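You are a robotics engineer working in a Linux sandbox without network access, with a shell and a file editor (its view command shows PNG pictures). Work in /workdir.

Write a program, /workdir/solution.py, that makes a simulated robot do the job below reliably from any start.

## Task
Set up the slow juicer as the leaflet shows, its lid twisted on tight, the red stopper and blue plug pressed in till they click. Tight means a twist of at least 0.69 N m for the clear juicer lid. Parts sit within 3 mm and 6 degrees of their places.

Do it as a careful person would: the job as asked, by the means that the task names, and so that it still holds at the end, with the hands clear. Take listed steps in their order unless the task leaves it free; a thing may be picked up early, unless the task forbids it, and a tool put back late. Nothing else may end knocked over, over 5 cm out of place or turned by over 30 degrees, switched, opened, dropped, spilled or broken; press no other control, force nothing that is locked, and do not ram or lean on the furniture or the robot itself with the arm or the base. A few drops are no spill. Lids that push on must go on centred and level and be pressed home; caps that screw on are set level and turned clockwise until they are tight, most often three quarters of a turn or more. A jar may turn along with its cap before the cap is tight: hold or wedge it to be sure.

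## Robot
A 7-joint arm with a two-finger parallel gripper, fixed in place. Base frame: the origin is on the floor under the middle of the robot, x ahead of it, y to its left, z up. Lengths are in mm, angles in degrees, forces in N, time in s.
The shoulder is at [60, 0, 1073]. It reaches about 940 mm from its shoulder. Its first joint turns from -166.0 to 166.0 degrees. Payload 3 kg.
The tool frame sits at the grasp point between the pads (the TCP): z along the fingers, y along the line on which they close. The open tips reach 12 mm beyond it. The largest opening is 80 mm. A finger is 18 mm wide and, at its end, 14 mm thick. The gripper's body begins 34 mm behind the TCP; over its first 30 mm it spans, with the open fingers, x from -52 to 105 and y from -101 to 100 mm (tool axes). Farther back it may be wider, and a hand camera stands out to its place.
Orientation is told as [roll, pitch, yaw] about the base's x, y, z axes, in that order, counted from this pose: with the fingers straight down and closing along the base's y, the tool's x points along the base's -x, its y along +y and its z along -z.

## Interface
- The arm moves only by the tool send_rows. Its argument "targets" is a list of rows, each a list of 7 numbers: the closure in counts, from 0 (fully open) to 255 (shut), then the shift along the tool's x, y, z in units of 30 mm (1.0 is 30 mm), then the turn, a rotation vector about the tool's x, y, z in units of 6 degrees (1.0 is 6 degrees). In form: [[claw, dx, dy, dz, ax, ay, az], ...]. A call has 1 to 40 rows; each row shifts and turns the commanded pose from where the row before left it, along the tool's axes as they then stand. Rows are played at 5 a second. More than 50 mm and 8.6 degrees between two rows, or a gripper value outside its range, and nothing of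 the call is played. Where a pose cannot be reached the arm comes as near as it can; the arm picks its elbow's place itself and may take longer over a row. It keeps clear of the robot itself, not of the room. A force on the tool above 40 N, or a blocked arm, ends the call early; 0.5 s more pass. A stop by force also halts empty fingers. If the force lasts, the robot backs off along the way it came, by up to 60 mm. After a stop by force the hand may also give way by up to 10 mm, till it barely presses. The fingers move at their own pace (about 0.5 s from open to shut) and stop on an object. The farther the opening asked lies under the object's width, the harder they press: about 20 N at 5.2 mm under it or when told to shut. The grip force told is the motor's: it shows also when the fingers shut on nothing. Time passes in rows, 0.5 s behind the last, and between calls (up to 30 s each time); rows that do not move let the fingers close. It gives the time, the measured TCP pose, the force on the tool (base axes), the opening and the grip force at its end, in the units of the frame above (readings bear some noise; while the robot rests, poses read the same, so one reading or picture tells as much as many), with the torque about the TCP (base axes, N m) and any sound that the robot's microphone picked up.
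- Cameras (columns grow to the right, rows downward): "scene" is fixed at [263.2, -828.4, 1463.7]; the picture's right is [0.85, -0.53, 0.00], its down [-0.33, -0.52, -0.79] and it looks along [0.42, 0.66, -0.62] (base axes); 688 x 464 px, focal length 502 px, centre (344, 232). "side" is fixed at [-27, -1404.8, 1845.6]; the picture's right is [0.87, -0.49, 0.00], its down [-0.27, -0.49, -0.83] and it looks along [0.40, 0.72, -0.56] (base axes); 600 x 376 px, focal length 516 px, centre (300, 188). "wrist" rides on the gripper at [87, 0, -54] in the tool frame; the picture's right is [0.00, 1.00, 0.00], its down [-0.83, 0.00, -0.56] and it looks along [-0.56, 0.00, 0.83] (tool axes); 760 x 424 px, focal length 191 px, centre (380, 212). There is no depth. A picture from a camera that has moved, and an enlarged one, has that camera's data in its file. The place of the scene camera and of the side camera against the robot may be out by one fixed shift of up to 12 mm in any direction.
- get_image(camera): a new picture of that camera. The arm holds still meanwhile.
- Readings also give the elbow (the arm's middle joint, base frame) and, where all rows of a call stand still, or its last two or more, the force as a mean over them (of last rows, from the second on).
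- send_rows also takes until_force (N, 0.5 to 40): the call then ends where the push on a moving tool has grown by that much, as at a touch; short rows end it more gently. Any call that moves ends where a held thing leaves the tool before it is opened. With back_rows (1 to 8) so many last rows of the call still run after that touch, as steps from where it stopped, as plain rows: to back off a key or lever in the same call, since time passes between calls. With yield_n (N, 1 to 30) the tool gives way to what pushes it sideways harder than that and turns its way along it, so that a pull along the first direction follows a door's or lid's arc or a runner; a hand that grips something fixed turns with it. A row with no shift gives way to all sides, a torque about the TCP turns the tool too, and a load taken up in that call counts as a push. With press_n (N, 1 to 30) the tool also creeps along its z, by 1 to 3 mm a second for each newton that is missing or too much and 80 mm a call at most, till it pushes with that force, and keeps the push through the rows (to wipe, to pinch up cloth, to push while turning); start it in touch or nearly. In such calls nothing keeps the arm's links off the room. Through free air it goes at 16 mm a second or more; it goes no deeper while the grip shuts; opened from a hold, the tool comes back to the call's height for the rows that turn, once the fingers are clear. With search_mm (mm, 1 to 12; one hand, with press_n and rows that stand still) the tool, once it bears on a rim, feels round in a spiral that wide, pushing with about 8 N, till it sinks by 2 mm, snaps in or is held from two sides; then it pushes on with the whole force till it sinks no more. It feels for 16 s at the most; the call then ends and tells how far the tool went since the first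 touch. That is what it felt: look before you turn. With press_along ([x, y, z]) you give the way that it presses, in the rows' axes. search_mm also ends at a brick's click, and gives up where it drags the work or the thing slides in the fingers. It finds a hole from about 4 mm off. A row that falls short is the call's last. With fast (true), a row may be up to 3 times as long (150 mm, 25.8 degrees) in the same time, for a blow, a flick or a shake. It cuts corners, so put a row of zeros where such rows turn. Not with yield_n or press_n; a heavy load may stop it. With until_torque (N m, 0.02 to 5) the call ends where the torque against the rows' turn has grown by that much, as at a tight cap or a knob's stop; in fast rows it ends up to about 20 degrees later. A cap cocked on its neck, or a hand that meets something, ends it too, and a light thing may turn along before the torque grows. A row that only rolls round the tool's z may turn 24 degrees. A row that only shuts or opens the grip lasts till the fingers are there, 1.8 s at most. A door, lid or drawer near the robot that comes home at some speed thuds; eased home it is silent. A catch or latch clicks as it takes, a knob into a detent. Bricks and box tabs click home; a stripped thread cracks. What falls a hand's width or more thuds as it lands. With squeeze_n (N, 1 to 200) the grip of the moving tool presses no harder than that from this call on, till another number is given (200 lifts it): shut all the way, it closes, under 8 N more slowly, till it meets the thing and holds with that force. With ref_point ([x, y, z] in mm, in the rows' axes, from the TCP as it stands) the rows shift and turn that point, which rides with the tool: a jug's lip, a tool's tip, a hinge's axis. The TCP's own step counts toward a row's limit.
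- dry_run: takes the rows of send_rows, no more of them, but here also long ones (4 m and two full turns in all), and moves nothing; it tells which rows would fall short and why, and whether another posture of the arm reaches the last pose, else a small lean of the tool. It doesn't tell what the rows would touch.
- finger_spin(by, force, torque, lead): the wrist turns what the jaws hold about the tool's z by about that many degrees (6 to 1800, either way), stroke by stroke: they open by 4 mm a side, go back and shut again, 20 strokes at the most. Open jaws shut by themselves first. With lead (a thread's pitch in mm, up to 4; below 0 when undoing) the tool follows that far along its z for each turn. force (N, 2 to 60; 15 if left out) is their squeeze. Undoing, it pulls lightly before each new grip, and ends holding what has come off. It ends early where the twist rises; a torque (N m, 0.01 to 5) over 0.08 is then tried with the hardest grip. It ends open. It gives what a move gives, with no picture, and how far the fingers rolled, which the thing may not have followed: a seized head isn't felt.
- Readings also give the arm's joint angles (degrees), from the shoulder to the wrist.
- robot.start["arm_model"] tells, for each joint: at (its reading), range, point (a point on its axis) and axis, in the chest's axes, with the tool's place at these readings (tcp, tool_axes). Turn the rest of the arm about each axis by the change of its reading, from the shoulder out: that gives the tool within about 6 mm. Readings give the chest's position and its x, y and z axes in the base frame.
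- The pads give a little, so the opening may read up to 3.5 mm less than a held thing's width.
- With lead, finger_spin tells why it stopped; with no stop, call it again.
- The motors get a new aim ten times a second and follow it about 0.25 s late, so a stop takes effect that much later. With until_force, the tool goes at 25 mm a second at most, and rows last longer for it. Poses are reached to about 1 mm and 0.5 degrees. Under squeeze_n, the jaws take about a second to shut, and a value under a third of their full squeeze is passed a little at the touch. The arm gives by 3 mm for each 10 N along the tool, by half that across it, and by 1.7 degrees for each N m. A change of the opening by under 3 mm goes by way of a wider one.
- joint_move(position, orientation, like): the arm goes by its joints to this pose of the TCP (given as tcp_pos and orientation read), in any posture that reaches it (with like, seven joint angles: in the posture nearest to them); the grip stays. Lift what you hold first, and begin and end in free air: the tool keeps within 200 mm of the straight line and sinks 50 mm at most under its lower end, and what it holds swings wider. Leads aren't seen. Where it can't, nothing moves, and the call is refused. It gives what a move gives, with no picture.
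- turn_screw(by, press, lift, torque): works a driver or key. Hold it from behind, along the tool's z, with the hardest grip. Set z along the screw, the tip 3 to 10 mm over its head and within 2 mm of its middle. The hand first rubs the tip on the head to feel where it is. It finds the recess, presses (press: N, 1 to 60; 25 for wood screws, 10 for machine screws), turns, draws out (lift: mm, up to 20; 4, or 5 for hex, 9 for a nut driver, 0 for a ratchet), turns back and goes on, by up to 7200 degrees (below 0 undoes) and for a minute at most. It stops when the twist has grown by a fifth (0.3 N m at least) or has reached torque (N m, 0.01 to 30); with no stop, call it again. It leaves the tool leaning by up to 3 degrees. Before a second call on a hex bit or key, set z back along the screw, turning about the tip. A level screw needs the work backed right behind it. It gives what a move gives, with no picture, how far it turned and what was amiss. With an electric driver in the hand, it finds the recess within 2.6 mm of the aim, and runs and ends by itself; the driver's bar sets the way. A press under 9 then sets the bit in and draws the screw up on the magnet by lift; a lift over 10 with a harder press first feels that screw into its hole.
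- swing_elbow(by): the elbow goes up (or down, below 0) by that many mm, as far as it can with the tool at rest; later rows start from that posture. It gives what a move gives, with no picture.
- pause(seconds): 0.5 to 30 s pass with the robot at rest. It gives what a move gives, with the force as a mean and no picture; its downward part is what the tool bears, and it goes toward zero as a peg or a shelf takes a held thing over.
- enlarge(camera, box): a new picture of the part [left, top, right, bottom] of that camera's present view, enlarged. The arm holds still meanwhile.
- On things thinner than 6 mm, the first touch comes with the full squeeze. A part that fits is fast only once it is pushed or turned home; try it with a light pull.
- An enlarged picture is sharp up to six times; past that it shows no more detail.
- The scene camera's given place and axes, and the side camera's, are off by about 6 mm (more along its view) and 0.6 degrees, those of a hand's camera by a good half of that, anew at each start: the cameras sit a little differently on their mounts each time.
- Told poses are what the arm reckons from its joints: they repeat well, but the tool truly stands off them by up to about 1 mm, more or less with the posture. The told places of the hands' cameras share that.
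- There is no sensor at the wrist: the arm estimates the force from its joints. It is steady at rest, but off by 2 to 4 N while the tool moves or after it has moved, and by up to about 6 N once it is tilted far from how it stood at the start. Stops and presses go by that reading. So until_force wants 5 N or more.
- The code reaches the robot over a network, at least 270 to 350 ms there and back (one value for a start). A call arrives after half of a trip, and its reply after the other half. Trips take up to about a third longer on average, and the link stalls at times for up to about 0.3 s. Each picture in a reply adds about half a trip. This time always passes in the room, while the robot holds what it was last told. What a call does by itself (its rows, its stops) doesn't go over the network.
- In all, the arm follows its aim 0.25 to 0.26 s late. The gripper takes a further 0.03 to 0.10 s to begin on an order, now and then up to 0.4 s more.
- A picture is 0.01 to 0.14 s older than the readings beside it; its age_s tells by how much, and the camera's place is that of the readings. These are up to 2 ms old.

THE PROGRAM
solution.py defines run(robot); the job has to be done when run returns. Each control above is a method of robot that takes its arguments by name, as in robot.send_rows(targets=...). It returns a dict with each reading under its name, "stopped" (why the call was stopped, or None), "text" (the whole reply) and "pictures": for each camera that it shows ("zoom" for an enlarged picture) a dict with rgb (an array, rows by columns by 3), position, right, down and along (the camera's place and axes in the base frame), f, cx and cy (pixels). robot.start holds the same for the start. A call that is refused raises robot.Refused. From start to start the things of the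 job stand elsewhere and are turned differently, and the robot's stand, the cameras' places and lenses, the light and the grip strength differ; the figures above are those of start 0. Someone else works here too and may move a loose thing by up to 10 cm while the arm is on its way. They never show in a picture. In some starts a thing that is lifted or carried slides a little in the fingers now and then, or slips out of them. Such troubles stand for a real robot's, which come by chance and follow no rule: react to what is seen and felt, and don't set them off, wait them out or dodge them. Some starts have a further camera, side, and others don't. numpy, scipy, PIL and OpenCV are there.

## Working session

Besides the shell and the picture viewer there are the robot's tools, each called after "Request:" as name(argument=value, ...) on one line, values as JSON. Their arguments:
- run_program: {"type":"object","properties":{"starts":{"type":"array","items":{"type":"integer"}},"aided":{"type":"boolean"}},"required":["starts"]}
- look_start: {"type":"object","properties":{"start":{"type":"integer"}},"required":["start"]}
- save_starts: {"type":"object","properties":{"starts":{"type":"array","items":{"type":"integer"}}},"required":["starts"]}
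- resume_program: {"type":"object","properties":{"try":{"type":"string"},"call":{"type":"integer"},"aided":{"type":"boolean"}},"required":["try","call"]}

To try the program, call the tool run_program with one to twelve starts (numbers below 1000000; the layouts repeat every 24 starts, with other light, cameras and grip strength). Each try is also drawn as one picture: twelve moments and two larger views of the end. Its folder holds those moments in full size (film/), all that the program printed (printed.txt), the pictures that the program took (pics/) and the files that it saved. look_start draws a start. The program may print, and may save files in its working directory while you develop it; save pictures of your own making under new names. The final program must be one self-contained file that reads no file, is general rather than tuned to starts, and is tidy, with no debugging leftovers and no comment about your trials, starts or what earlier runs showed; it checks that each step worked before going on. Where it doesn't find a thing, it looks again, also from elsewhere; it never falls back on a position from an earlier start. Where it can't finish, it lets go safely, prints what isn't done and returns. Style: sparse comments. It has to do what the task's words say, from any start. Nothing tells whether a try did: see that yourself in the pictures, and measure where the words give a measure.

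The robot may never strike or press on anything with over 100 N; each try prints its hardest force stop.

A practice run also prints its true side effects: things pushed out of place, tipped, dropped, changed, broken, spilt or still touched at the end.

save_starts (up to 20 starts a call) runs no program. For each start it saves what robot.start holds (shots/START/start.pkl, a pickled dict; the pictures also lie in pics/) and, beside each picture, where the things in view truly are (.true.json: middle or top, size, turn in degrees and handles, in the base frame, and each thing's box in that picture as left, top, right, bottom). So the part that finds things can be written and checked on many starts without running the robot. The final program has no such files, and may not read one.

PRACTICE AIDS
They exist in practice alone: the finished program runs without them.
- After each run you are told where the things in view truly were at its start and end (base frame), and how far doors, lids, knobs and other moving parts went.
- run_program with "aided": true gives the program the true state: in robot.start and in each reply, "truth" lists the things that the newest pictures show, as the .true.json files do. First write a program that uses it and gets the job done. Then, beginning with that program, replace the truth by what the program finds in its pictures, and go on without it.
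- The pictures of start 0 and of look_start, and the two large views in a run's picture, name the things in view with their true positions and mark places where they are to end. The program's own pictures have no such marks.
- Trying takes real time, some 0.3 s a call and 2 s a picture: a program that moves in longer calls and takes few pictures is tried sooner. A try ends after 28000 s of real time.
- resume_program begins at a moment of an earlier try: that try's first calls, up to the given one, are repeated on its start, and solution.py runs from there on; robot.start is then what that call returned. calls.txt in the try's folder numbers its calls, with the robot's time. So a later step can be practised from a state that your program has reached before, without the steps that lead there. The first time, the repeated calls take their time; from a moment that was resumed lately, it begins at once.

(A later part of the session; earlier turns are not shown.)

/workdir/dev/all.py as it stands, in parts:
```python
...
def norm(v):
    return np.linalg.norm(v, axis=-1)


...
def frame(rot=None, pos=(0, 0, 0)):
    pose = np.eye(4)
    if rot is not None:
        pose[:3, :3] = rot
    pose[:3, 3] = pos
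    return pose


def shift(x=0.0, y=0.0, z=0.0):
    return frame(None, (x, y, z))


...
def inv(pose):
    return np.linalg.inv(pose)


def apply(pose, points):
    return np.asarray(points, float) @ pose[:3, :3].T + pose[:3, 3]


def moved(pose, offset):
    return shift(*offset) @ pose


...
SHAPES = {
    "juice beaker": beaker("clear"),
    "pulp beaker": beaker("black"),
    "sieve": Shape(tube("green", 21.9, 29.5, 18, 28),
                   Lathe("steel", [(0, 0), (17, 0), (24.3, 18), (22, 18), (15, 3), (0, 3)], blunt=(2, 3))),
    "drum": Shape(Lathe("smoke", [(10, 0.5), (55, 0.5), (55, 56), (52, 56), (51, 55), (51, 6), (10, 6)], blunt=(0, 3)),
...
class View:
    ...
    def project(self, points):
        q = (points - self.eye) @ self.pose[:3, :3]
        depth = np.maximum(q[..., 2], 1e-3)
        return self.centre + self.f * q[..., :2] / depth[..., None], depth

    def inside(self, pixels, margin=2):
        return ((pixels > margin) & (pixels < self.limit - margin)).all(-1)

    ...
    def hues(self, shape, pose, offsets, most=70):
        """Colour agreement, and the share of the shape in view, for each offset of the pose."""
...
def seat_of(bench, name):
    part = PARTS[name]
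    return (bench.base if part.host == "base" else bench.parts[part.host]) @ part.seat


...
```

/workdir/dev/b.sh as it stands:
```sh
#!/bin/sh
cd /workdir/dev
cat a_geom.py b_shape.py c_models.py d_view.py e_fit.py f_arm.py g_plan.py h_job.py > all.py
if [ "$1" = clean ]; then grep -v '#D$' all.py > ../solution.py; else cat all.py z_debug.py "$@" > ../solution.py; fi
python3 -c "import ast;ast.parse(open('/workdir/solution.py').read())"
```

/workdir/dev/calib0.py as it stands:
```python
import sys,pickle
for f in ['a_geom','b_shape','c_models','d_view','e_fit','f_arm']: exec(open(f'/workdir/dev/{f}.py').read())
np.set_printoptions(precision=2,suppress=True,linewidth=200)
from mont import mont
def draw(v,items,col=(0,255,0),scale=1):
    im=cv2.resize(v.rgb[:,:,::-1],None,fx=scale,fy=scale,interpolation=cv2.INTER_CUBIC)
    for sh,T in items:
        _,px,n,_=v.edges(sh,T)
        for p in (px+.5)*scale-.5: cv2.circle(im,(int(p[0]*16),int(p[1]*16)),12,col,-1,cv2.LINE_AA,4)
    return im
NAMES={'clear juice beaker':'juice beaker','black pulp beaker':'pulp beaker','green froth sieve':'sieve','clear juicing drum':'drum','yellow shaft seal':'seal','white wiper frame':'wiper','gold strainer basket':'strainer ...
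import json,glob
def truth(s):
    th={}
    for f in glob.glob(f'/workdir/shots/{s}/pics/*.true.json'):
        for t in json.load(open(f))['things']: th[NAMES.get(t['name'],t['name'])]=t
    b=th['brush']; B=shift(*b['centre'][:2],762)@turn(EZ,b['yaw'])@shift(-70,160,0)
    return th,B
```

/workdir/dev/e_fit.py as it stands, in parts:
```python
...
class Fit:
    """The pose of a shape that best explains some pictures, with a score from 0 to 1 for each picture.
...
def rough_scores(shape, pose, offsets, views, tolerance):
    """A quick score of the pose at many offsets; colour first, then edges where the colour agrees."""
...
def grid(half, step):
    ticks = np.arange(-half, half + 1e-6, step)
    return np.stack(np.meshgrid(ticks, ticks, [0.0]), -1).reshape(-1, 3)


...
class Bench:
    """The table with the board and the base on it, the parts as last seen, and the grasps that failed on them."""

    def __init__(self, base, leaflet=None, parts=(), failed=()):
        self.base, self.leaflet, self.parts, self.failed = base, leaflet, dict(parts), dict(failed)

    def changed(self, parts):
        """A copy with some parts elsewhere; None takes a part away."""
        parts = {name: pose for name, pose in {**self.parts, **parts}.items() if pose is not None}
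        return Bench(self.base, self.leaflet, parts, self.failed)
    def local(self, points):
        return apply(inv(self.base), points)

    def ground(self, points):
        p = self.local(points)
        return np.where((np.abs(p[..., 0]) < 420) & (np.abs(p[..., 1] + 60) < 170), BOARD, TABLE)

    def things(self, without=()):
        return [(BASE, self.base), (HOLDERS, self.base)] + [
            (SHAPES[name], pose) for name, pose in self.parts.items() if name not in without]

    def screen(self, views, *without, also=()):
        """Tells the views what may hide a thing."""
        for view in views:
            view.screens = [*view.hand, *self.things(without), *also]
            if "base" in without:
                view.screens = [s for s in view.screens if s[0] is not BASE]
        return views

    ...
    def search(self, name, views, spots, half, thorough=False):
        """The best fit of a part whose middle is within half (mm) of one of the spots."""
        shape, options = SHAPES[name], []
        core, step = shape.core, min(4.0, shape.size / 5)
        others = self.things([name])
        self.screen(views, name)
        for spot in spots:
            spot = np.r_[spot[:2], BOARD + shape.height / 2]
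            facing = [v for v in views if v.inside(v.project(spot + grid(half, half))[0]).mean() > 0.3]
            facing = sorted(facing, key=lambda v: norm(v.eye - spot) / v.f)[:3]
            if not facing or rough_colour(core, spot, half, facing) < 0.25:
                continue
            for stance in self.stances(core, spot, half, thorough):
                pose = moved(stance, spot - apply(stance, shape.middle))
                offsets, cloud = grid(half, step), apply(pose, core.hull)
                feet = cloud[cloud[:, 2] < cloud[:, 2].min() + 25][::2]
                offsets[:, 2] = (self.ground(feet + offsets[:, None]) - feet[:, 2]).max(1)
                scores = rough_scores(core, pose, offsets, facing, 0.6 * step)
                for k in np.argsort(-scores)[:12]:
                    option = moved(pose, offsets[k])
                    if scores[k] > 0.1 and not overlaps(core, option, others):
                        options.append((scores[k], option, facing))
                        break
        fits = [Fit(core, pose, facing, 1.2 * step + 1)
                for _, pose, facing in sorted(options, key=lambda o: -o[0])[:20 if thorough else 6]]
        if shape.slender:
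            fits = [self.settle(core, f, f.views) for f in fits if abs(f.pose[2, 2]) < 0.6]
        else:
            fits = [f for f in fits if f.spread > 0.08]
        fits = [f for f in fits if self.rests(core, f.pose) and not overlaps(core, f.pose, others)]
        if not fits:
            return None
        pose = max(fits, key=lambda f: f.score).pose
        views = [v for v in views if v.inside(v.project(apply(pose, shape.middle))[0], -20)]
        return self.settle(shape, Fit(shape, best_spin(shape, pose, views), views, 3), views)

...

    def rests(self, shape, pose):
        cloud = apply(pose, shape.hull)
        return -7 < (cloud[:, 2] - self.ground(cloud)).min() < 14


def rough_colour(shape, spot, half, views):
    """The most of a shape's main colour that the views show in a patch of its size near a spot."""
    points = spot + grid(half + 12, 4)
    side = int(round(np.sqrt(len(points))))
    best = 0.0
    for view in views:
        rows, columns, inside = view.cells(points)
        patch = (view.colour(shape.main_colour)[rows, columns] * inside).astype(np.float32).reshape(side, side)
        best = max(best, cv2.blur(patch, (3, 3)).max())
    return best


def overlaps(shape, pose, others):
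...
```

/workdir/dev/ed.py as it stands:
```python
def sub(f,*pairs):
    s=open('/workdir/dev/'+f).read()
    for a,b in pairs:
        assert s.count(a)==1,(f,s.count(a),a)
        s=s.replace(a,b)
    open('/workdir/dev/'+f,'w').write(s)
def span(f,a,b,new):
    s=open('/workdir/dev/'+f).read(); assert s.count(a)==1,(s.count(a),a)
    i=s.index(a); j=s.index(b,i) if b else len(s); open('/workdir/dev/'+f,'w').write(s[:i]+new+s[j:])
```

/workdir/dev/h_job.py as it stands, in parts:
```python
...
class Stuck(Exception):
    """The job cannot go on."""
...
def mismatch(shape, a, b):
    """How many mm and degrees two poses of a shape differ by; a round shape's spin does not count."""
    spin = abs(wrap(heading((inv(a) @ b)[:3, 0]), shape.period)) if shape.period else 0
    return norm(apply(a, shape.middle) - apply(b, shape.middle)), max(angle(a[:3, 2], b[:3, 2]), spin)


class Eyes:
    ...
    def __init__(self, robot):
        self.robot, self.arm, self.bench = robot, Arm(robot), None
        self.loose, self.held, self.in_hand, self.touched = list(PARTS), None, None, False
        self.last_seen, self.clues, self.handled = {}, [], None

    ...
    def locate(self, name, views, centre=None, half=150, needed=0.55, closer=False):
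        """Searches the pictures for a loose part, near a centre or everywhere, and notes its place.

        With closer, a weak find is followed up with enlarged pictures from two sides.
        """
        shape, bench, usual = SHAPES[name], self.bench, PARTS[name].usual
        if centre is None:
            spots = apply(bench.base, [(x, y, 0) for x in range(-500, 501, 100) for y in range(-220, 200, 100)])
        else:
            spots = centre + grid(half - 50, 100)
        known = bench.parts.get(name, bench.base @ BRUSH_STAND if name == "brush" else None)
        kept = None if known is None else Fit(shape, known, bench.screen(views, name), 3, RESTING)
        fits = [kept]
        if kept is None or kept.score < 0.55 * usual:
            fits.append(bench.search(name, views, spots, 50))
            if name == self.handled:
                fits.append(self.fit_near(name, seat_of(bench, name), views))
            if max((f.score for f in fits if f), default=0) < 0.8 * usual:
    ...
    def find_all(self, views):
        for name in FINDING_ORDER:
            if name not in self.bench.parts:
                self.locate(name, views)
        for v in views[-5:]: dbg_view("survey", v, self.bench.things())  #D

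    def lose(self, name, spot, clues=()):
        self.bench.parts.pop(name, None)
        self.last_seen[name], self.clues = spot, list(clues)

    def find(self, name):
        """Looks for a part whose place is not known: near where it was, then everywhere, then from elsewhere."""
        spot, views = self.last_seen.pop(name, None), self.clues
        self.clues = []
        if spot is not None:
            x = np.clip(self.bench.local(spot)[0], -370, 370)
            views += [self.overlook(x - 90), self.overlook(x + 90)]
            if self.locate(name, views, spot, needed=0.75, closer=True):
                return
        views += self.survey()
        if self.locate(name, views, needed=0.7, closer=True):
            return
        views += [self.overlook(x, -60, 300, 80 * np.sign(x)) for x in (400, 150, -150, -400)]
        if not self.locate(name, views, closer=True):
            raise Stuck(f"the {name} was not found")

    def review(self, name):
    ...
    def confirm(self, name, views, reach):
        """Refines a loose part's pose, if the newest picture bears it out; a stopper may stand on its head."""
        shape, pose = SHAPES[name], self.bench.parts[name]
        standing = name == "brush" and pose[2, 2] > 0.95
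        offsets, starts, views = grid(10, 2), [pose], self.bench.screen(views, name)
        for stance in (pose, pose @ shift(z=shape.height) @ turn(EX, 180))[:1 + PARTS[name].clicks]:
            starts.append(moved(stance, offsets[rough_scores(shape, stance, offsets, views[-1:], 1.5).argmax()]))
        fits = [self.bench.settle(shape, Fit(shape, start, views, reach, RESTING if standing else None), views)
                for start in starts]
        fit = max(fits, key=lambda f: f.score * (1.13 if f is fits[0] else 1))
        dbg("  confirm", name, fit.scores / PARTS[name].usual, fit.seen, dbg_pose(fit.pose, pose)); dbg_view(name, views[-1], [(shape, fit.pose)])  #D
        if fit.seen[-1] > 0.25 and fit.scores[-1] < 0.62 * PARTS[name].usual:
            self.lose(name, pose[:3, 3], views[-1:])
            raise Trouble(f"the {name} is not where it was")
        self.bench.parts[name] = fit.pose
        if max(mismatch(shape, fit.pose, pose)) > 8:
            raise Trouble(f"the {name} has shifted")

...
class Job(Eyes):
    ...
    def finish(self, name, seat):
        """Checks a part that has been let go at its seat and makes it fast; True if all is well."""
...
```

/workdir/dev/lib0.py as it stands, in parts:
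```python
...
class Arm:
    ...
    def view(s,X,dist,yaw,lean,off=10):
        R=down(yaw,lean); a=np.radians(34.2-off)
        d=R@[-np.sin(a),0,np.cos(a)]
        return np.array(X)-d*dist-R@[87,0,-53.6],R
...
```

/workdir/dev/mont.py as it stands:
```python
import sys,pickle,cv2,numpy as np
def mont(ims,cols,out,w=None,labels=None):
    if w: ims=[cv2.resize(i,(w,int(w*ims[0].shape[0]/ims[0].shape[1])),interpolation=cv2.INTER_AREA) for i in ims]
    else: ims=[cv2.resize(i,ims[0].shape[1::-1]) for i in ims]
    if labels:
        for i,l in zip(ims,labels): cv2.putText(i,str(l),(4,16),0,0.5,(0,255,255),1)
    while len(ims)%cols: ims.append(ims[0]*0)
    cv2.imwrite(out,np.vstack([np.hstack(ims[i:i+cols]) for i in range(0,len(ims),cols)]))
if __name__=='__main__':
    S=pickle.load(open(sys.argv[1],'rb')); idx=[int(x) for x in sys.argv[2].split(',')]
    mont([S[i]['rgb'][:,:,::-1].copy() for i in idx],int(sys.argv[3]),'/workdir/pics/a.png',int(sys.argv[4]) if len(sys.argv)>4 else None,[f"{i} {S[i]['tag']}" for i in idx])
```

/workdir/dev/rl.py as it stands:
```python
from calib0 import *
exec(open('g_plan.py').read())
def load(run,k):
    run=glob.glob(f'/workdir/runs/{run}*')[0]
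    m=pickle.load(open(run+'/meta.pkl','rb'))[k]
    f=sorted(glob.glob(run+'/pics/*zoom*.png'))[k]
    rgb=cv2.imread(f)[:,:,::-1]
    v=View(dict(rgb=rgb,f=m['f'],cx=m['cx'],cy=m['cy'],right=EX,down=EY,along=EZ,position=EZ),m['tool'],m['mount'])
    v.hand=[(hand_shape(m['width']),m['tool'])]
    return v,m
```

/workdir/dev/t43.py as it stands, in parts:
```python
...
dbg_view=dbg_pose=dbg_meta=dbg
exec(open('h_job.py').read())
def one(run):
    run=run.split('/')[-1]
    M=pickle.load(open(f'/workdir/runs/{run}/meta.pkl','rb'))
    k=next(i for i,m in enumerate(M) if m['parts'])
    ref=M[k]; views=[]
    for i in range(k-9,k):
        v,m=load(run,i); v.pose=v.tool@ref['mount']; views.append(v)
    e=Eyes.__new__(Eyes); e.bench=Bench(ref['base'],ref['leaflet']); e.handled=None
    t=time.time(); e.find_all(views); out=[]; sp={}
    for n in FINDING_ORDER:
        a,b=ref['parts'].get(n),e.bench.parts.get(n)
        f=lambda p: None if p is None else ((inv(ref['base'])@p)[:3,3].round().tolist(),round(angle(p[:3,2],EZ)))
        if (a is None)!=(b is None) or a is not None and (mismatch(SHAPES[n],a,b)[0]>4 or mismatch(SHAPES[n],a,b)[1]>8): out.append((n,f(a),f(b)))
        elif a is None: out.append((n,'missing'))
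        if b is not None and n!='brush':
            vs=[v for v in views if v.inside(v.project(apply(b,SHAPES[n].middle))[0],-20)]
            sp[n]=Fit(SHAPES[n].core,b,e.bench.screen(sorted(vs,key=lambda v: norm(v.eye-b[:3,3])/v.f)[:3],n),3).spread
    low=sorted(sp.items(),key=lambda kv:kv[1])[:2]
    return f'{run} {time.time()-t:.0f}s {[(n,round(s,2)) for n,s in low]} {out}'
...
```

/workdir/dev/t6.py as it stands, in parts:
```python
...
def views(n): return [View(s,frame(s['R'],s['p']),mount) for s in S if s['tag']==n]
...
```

```bash
cat /tmp/bash_jobs.1000/b5d70cbcd1c8/stdout /tmp/bash_jobs.1000/b5d70cbcd1c8/stderr
```

```text
2
039_start48 77s [('pulp beaker', (0.33)), ('hopper', (0.34))] []
039_start49 168s [('juice beaker', (0.28)), ('drum', (0.32))] [('juice beaker', ([313.0, -283.0, 35.0], 96), ([67.0, -233.0, -1.0], 26))]
039_start50 78s [('pusher', (0.29)), ('drum', (0.32))] []
039_start51 95s [('pusher', (0.33)), ('hopper', (0.33))] []
039_start52 71s [('drum', (0.31)), ('hopper', (0.33))] []
039_start53 72s [('drum', (0.33)), ('hopper', (0.33))] []
039_start54 68s [('drum', (0.32)), ('hopper', (0.35))] []
039_start55 73s [('pusher', (0.28)), ('pulp beaker', (0.3))] [('strainer', 'missing')]
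039_start56 65s [('drum', (0.34)), ('hopper', (0.36))] []
039_start57 69s [('pusher', (0.27)), ('drum', (0.32))] []
039_start58 71s [('drum', (0.31)), ('juice beaker', (0.36))] []
039_start59 400s [('pusher', (0.26)), ('drum', (0.28))] []
040_start59 339s [('pusher', (0.26)), ('drum', (0.28))] [('juice beaker', ([-306.0, -286.0, 28.0], 96), ([-112.0, -203.0, -0.0], 0))]
040_start60 174s [('drum', (0.3)), ('seal', (0.33))] []
040_start61 174s [('drum', (0.28)), ('pulp beaker', (0.33))] []
040_start62 71s [('drum', (0.32)), ('stopper', (0.34))] []
040_start63 131s [('plug', (0.34)), ('drum', (0.36))] []
040_start64 80s [('drum', (0.29)), ('plug', (0.33))] [('strainer', 'missing')]
040_start65 94s [('seal', (0.24)), ('hopper', (0.3))] [('auger', 'missing')]
040_start66 105s [('hopper', (0.27)), ('plug', (0.34))] []
040_start67 72s [('hopper', (0.32)), ('pulp beaker', (0.34))] []
040_start83 89s [('pusher', (0.26)), ('drum', (0.29))] []
```

```bash
cd /workdir/dev; for r in 040_start64 040_start65 039_start55; do grep -h -E "^locate (strainer|auger)" ../runs/$r/log.txt | cut -c1-150; done; python3 s.py 040_start64 -v 325 345 -r | cut -c1-200;  python3 s.py 040_start65 -v 170 190 -r | cut -c1-200; python3 - <<'E'
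import cv2,glob
from mont import mont
fs=[glob.glob(f'/workdir/runs/{r}/v00{k}*.jpg')[0] for r,ks in (('040_start64',(1,2)),('040_start65',(2,3)),('039_start55',(0,1))) for k in ks]
mont([cv2.imread(f) for f in fs],2,'/workdir/pics/a.png',760,[f[14:-4] for f in fs])
E
```

```text
locate strainer [None, 0.07, 0.2] d=[-166.7 -197.8    6.9] tilt=19.0 yaw=45.1
locate auger [None, 0.42] d=[ -25.5 -138.     0. ] tilt=0.4 yaw=0.0
locate strainer [None, 0.7] d=[-137.5 -162.7    0.3] tilt=0.0 yaw=-0.0
locate strainer [None, 0.74] d=[-242.2 -194.5    0.1] tilt=0.2 yaw=-90.0
locate auger [None, 0.08, 0.26] d=[ 130.4 -150.2    8.4] tilt=7.1 yaw=-44.2
locate auger [None, 0.43] d=[ 134.2 -151.3    0.1] tilt=0.2 yaw=-0.0
locate auger [None, 0.42, 0.0] d=[ 134.9 -150.     0. ] tilt=0.2 yaw=0.0
locate strainer [None, 0.15, 0.25] d=[-271.6 -191.6    6. ] tilt=21.4 yaw=44.9
locate auger [None, 0.41] d=[ 328.1 -180.8    0. ] tilt=0.3 yaw=-89.9
locate strainer [None, 0.28, 0.28] d=[-237.  -194.7    6.9] tilt=17.9 yaw=134.7
locate strainer [None, 0.78] d=[-244.8 -175.5    0. ] tilt=0.2 yaw=0.0
. 331.9 p [68.0, 544.3, 912.4] F [0.3, 1.2, 0.3] w 51.7 0.0 |
travel err d=[-1.7 -0.8 -0.4] tilt=0.4 yaw=0.0 strain 0.06 elbow [ 3.8 -0.4 -0.2] [86.0, 12.4, 3.1, 128.4, -0.8, 38.9, -95.4]
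confirm seal [1.3] [1.] d=[ 0.8 0.6 -0.1] tilt=0.1 yaw=-0.0
view v031_seal # 42
. 337.1 p [71.6, 543.5, 822.5] F [-0.7, 0.8, 2.1] w 51.7 0.0 |
confirm seal [1.3 1.4] [1. 1.] d=[ 0. 0.1 -0. ] tilt=0.0 yaw=0.0
view v032_seal # 43
. 338.9 p [71.6, 543.5, 813.1] F [0.4, 2.6, 2.5] w 51.7 0.0 |
. 341.5 p [70.6, 544.1, 788.0] F [0.4, 1.8, 1.3] w 51.7 0.1 | stopped in row 8: force
. 343.2 p [70.9, 544.5, 787.6] F [-0.2, 0.5, 4.6] w 51.7 0.0 | stopped in row 3: force
TROUBLE the hand met something on its way t 343.2
. 173.8 p [668.4, 180.3, 1091.6] F [-0.8, 0.7, 0.3] w 65.0 0.1 |
travel err d=[-1. 0.3 0.4] tilt=0.2 yaw=0.1 strain 0.0 elbow [-1.5 6.1 0.2] [22.1, 14.4, -6.3, 96.6, 1.9, 69.0, -29.8]
MOVE sieve True 2.77 10.0 77 t 173.8
. 177.8 p [612.1, 119.9, 912.2] F [-0.6, -0.6, -0.2] w 77.1 0.0 |
travel err d=[ 1.1 -0.9 -0. ] tilt=0.2 yaw=-0.3 strain 0.0 elbow [-3.5 18.2 -0.8] [24.0, 19.8, -11.3, 115.6, 0.0, 54.5, -22.5]
confirm sieve [1.4] [1.] d=[0.1 0.3 0.1] tilt=0.1 yaw=0.0
view v015_sieve # 25
. 182.6 p [612.7, 120.6, 835.9] F [-0.9, -1.7, 1.0] w 77.1 0.1 |
confirm sieve [1.4 1.4] [1. 1.] d=[-0.1 -0. 0. ] tilt=0.0 yaw=0.0
view v016_sieve # 26
. 184.4 p [611.3, 120.2, 825.1] F [-1.4, 2.1, -0.7] w 77.1 0.2 |
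. 186.1 p [610.0, 119.0, 816.0] F [-1.2, -0.4, -0.3] w 77.1 0.0 | stopped in row 4: force
. 187.7 p [610.4, 119.3, 815.1] F [-1.1, -2.9, 1.4] w 77.1 0.0 | stopped in row 4: force
TROUBLE the hand met something on its way t 187.7
. 190.0 p [614.4, 122.4, 848.9] F [-1.4, 0.1, -3.4] w 77.1 0.0 |
```

View /workdir/pics/a.png

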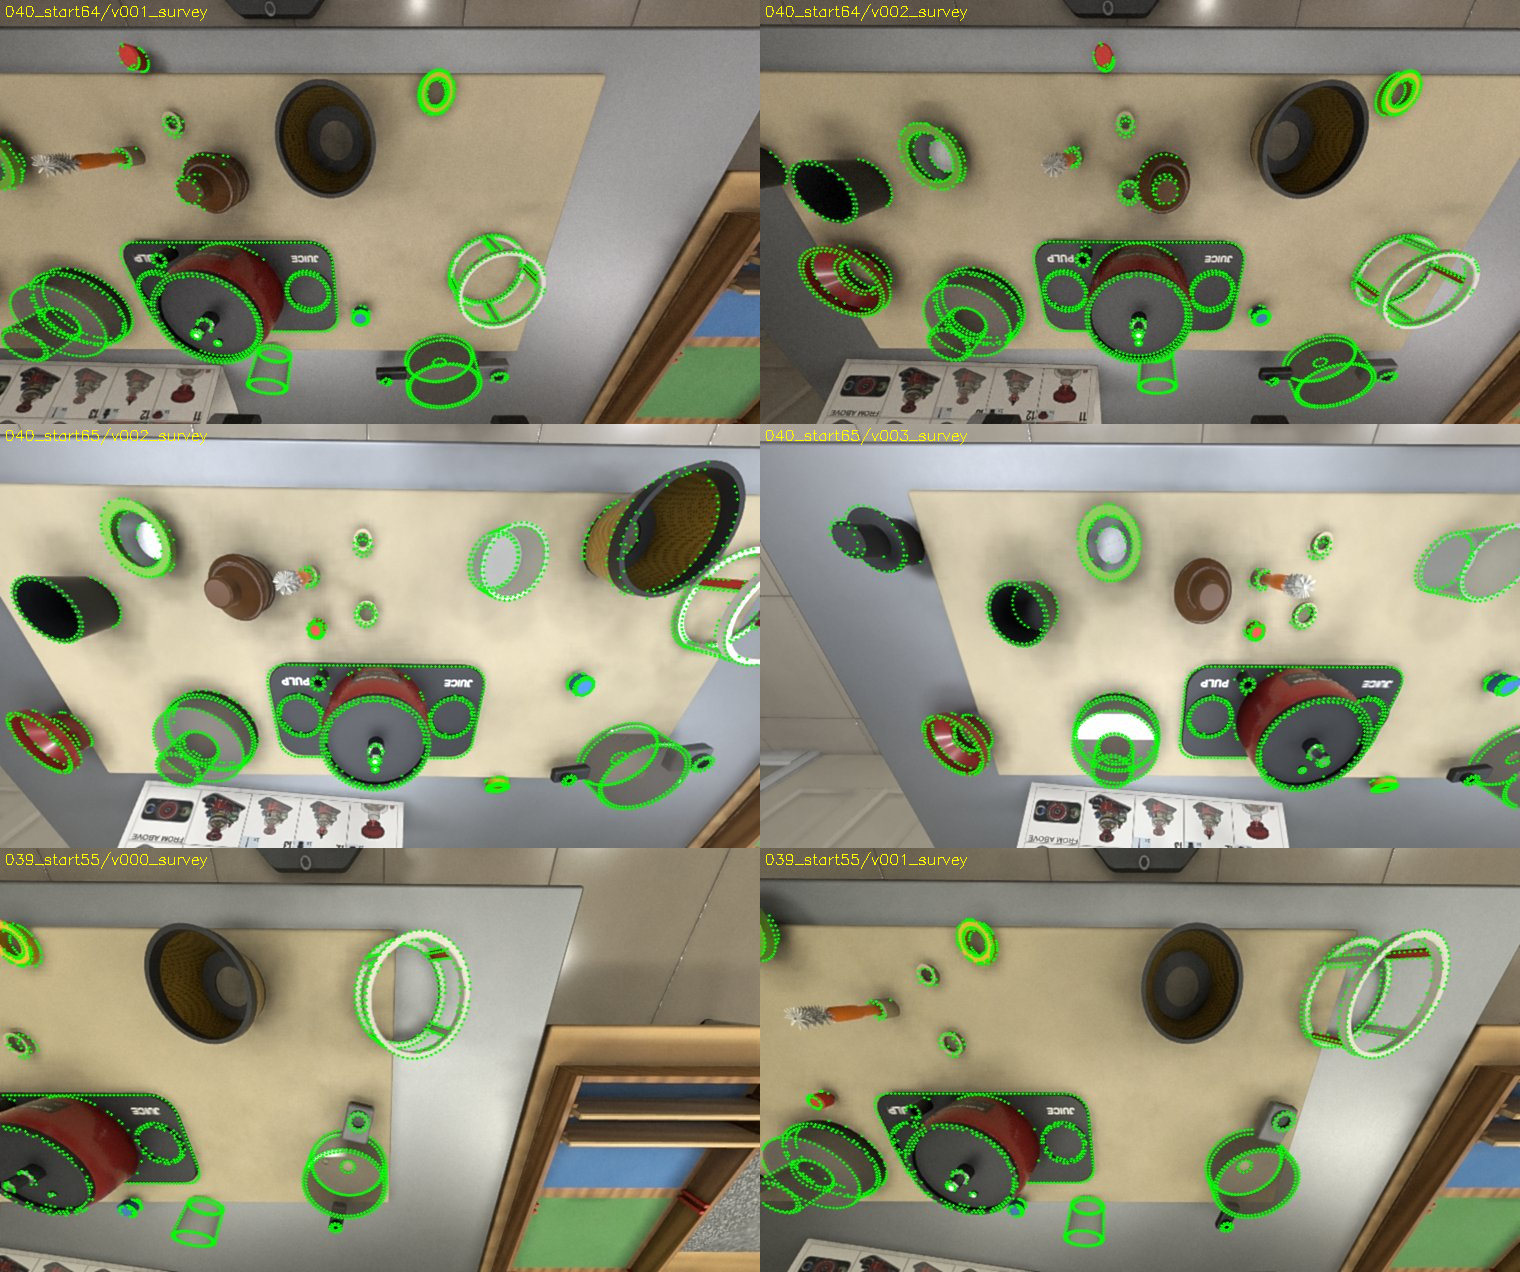

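```bash
cd /workdir/dev; cat > /tmp/t.py <<'E'
from rl import *
np.set_printoptions(precision=2,suppress=True)
for run,name,xy in (('040_start64','strainer',(-152,-174.6)),('040_start65','auger',(135,-150)),('039_start55','strainer',(-244.8,-175.5))):
    M=pickle.load(open(f'/workdir/runs/{run}/meta.pkl','rb')); ref=M[9]; views=[]
    for i in range(9):
        v,m=load(run,i); v.pose=v.tool@ref['mount']; views.append(v)
    B=ref['base']; bench=Bench(B,ref['leaflet'],{n:p for n,p in ref['parts'].items() if n in ('brush','hopper','sieve')}); sh=SHAPES[name]; bench.screen(views,name)
    T=B@shift(*xy,0)
    f=Fit(sh,T,views,3); print(run,name,f.score,f.scores,f.seen,(inv(B)@f.pose)[:3,3])
    for sx in np.floor(xy[0]/100)*100+np.array([0,100]):
      for sy in (-220,-120):
        spot=apply(B,(sx,sy,sh.height/2)); half=50
        facing=[v for v in views if v.inside(v.project(spot+grid(half,half))[0]).mean()>0.3]
        facing=sorted(facing,key=lambda v:norm(v.eye-spot)/v.f)[:3]
        pose=moved(frame(B[:3,:3]),spot-sh.middle); off=grid(half,4)
        sc=rough_scores(sh,pose,off,facing,2.4); k=sc.argmax()
        d=norm(pose[:3,3]+off-f.pose[:3,3]); j=d.argmin()
        print('  ',sx,sy,[views.index(v) for v in facing],'col %.2f'%rough_colour(sh,spot,half,facing),'best %.2f'%sc[k],apply(inv(B),pose[:3,3]+off[k]),'at truth %.2f d %.1f'%(sc[j],d[j]),[ (v.hues(sh,pose,off[j:j+1],30)) for v in facing] if d[j]<5 else '')
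E
PYTHONPATH=.:$PYTHONPATH python3 /tmp/t.py
```

```text
040_start64 strainer 0.7099358375323344 [0.55 0.   0.49 0.14 0.72 0.8  0.71 0.75 0.  ] [0.06 0.   0.11 0.01 1.   1.   1.   0.53 0.  ] [-152.76 -174.4     0.14]
   -200.0 -220 [5, 6, 4] col 1.00 best 0.33 [-166.03 -183.26   -0.  ] at truth 0.25 d 15.7 
   -200.0 -120 [3, 5, 6] col 1.00 best 0.16 [-171.75 -162.45    0.  ] at truth 0.13 d 21.9 
   -100.0 -220 [0, 2, 5] col 1.00 best 0.12 [-150.9  -200.16   -0.  ] at truth 0.02 d 19.6 
   -100.0 -120 [1, 3, 0] col 0.43 best 0.03 [ -40.6  -120.05   -0.  ] at truth 0.01 d 25.8 
040_start65 auger 0.44607104552484517 [0.53 0.   0.41 0.26 0.   0.37 0.55 0.4  0.46] [0.44 0.   0.33 0.03 0.   0.51 1.   1.   1.  ] [ 133.49 -150.12    0.32]
   100.0 -220 [2, 0, 7] col 1.00 best 0.06 [ 125.65 -174.86    0.  ] at truth 0.03 d 23.0 
   100.0 -120 [1, 3, 2] col 1.00 best 0.48 [ 131.02 -142.76    0.  ] at truth 0.31 d 1.2 [(array([0.]), array([0.])), (array([0.]), array([0.])), (array([1.]), array([0.17]))]
   200.0 -220 [7, 8, 6] col 0.86 best 0.03 [ 180.42 -169.      0.  ] at truth 0.02 d 46.4 
   200.0 -120 [7, 8, 6] col 1.00 best 0.22 [ 154.64 -145.26   -0.  ] at truth 0.15 d 18.5 
039_start55 strainer 0.28313683091785835 [0.41 0.   0.   0.   0.31 0.29 0.28 0.   0.  ] [0.09 0.   0.   0.   1.   1.   1.   0.03 0.  ] [-247.43 -178.      0.35]
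   -300.0 -220 [5, 4, 6] col 1.00 best 0.40 [-260.26 -189.07    0.  ] at truth 0.40 d 16.9 
   -300.0 -120 [5, 4, 6] col 1.00 best 0.10 [-269.07 -159.74    0.  ] at truth 0.09 d 28.2 
   -200.0 -220 [0, 5, 2] col 1.00 best 0.21 [-239.46 -188.71   -0.  ] at truth 0.21 d 13.4 
   -200.0 -120 [0, 2, 5] col 1.00 best 0.02 [-208.77 -182.19    0.  ] at truth 0.01 d 24.6 
```

```bash
cd /workdir/dev; cat > /tmp/e.py <<'E'
from ed import *
sub('e_fit.py',
('''            facing = [v for v in views if v.inside(v.project(spot + grid(half, half))[0]).mean() > 0.3]
            facing = sorted(facing, key=lambda v: norm(v.eye - spot) / v.f)[:3]
''','''            facing = best_views(views, spot + self.tile(half, half))
'''),
('''offsets, cloud = grid(half, step), apply(pose, core.hull)''','''offsets, cloud = self.tile(half + step / 2, step), apply(pose, core.hull)'''),
('''    def things(self, without=()):''','''    def tile(self, half, step):
        return grid(half, step) @ self.base[:3, :3].T

    def things(self, without=()):'''),
('''rough_colour(core, spot, half, facing) < 0.25''','''rough_colour(core, spot + self.tile(half + 12, 4), facing) < 0.25'''),
('''def rough_colour(shape, spot, half, views):
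    """The most of a shape's main colour that the views show in a patch of its size near a spot."""
    points = spot + grid(half + 12, 4)
''','''def best_views(views, points):
    """The sharpest views of a patch of points, two of which show nearly all of it."""
    share = {view: view.inside(view.project(points)[0]).mean() for view in views}
    ranked = sorted((v for v in views if share[v] > 0.3), key=lambda v: norm(v.eye - points.mean(0)) / v.f)
    whole = [v for v in ranked if share[v] > 0.8][:2]
    return whole + [v for v in ranked if v not in whole][:max(3 - len(whole), len(set(ranked[:2]) - set(whole)))]


def rough_colour(shape, points, views):
    """The most of a shape's main colour that the views show in any small patch of a square grid of points."""
'''),
('f.spread > 0.08','f.spread > 0.12'),
('''                    if scores[k] > 0.1 and not overlaps(core, option, others):''',
 '''                    if scores[k] > 0.1 and not overlaps(core, option, others) and not self.ruled_out(name, option):'''),
('''    def rests(self, shape, pose):
        cloud = apply(pose, shape.hull)
        return -7 < (cloud[:, 2] - self.ground(cloud)).min() < 14
''','''    def rests(self, shape, pose):
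        cloud, (x, y, _) = apply(pose, shape.hull), self.local(apply(pose, shape.middle))
        return abs(x) < 620 and y > -285 and -7 < (cloud[:, 2] - self.ground(cloud)).min() < 14

    def ruled_out(self, name, pose):
        """True if close looks have twice failed to show the part about there."""
        return sum(norm((missed - pose)[:3, 3]) < 25 for missed in self.missed.get(name, ())) > 1
'''),
('''    """The table with the board and the base on it, the parts as last seen, and the grasps that failed on them."""''',
 '''    """The table with the board and the base on it, the parts as last seen, and the grasps and finds that failed."""'''),
('''dict(parts), dict(failed)
''','''dict(parts), dict(failed)
        self.missed = {}
'''),
)
sub('h_job.py',
("spots = centre + grid(half - 50, 100)","spots = centre + bench.tile(half - 50, 100)"),
('''            self.lose(name, pose[:3, 3], views[-1:])
''','''            self.lose(name, pose[:3, 3], views[-1:])
            self.bench.missed.setdefault(name, []).append(pose)
'''),
('''        if name not in self.bench.parts:
            self.find(name)
            seat = seat_of(self.bench, name)
            if mismatch(SHAPES[name], self.bench.parts[name], seat)[0] < 8:
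                return self.finish(name, seat)
''','''        if name not in self.bench.parts:
            if not self.find(name):
                raise Stuck(f"the {name} was not found")
            seat = seat_of(self.bench, name)
            if mismatch(SHAPES[name], self.bench.parts[name], seat)[0] < 8:
                return self.finish(name, seat)
        for other in self.loose:
            if other not in [*self.bench.parts, *self.unfound] and not self.find(other):
                self.unfound.append(other)
'''),
('''needed=0.75, closer=True):
                return
''','''needed=0.75, closer=True):
                return True
'''),
('''needed=0.7, closer=True):
            return
''','''needed=0.7, closer=True):
            return True
'''),
('''        if not self.locate(name, views, closer=True):
            raise Stuck(f"the {name} was not found")
''','''        return self.locate(name, views, closer=True)
'''),
("self.last_seen, self.clues, self.handled = {}, [], None","self.last_seen, self.clues, self.unfound, self.handled = {}, [], [], None"),
)
E
PYTHONPATH=. python3 /tmp/e.py; OMP_NUM_THREADS=1 OPENBLAS_NUM_THREADS=1 timeout 570 python3 t43.py 039_start49 039_start55 040_start59 040_start64 040_start65 040_start63 2>&1 | sed 's/np.float64//g' | cut -c1-400
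```

```text
039_start49 165s [('juice beaker', (0.28)), ('drum', (0.32))] [('juice beaker', ([313.0, -283.0, 35.0], 96), ([67.0, -233.0, -1.0], 26))]
039_start55 69s [('pusher', (0.28)), ('pulp beaker', (0.3))] [('strainer', None, ([-249.0, -181.0, 0.0], 0))]
040_start59 306s [('pusher', (0.26)), ('drum', (0.27))] [('juice beaker', ([-306.0, -286.0, 28.0], 96), ([-112.0, -203.0, -0.0], 0))]
040_start64 71s [('drum', (0.29)), ('plug', (0.33))] [('strainer', None, ([-153.0, -175.0, 0.0], 0))]
040_start65 82s [('seal', (0.24)), ('hopper', (0.3))] [('auger', None, ([134.0, -151.0, -0.0], 0))]
040_start63 109s [('plug', (0.34)), ('drum', (0.36))] []
```

```bash
cd /workdir/dev; ./b.sh
```

```text
(no output)
```

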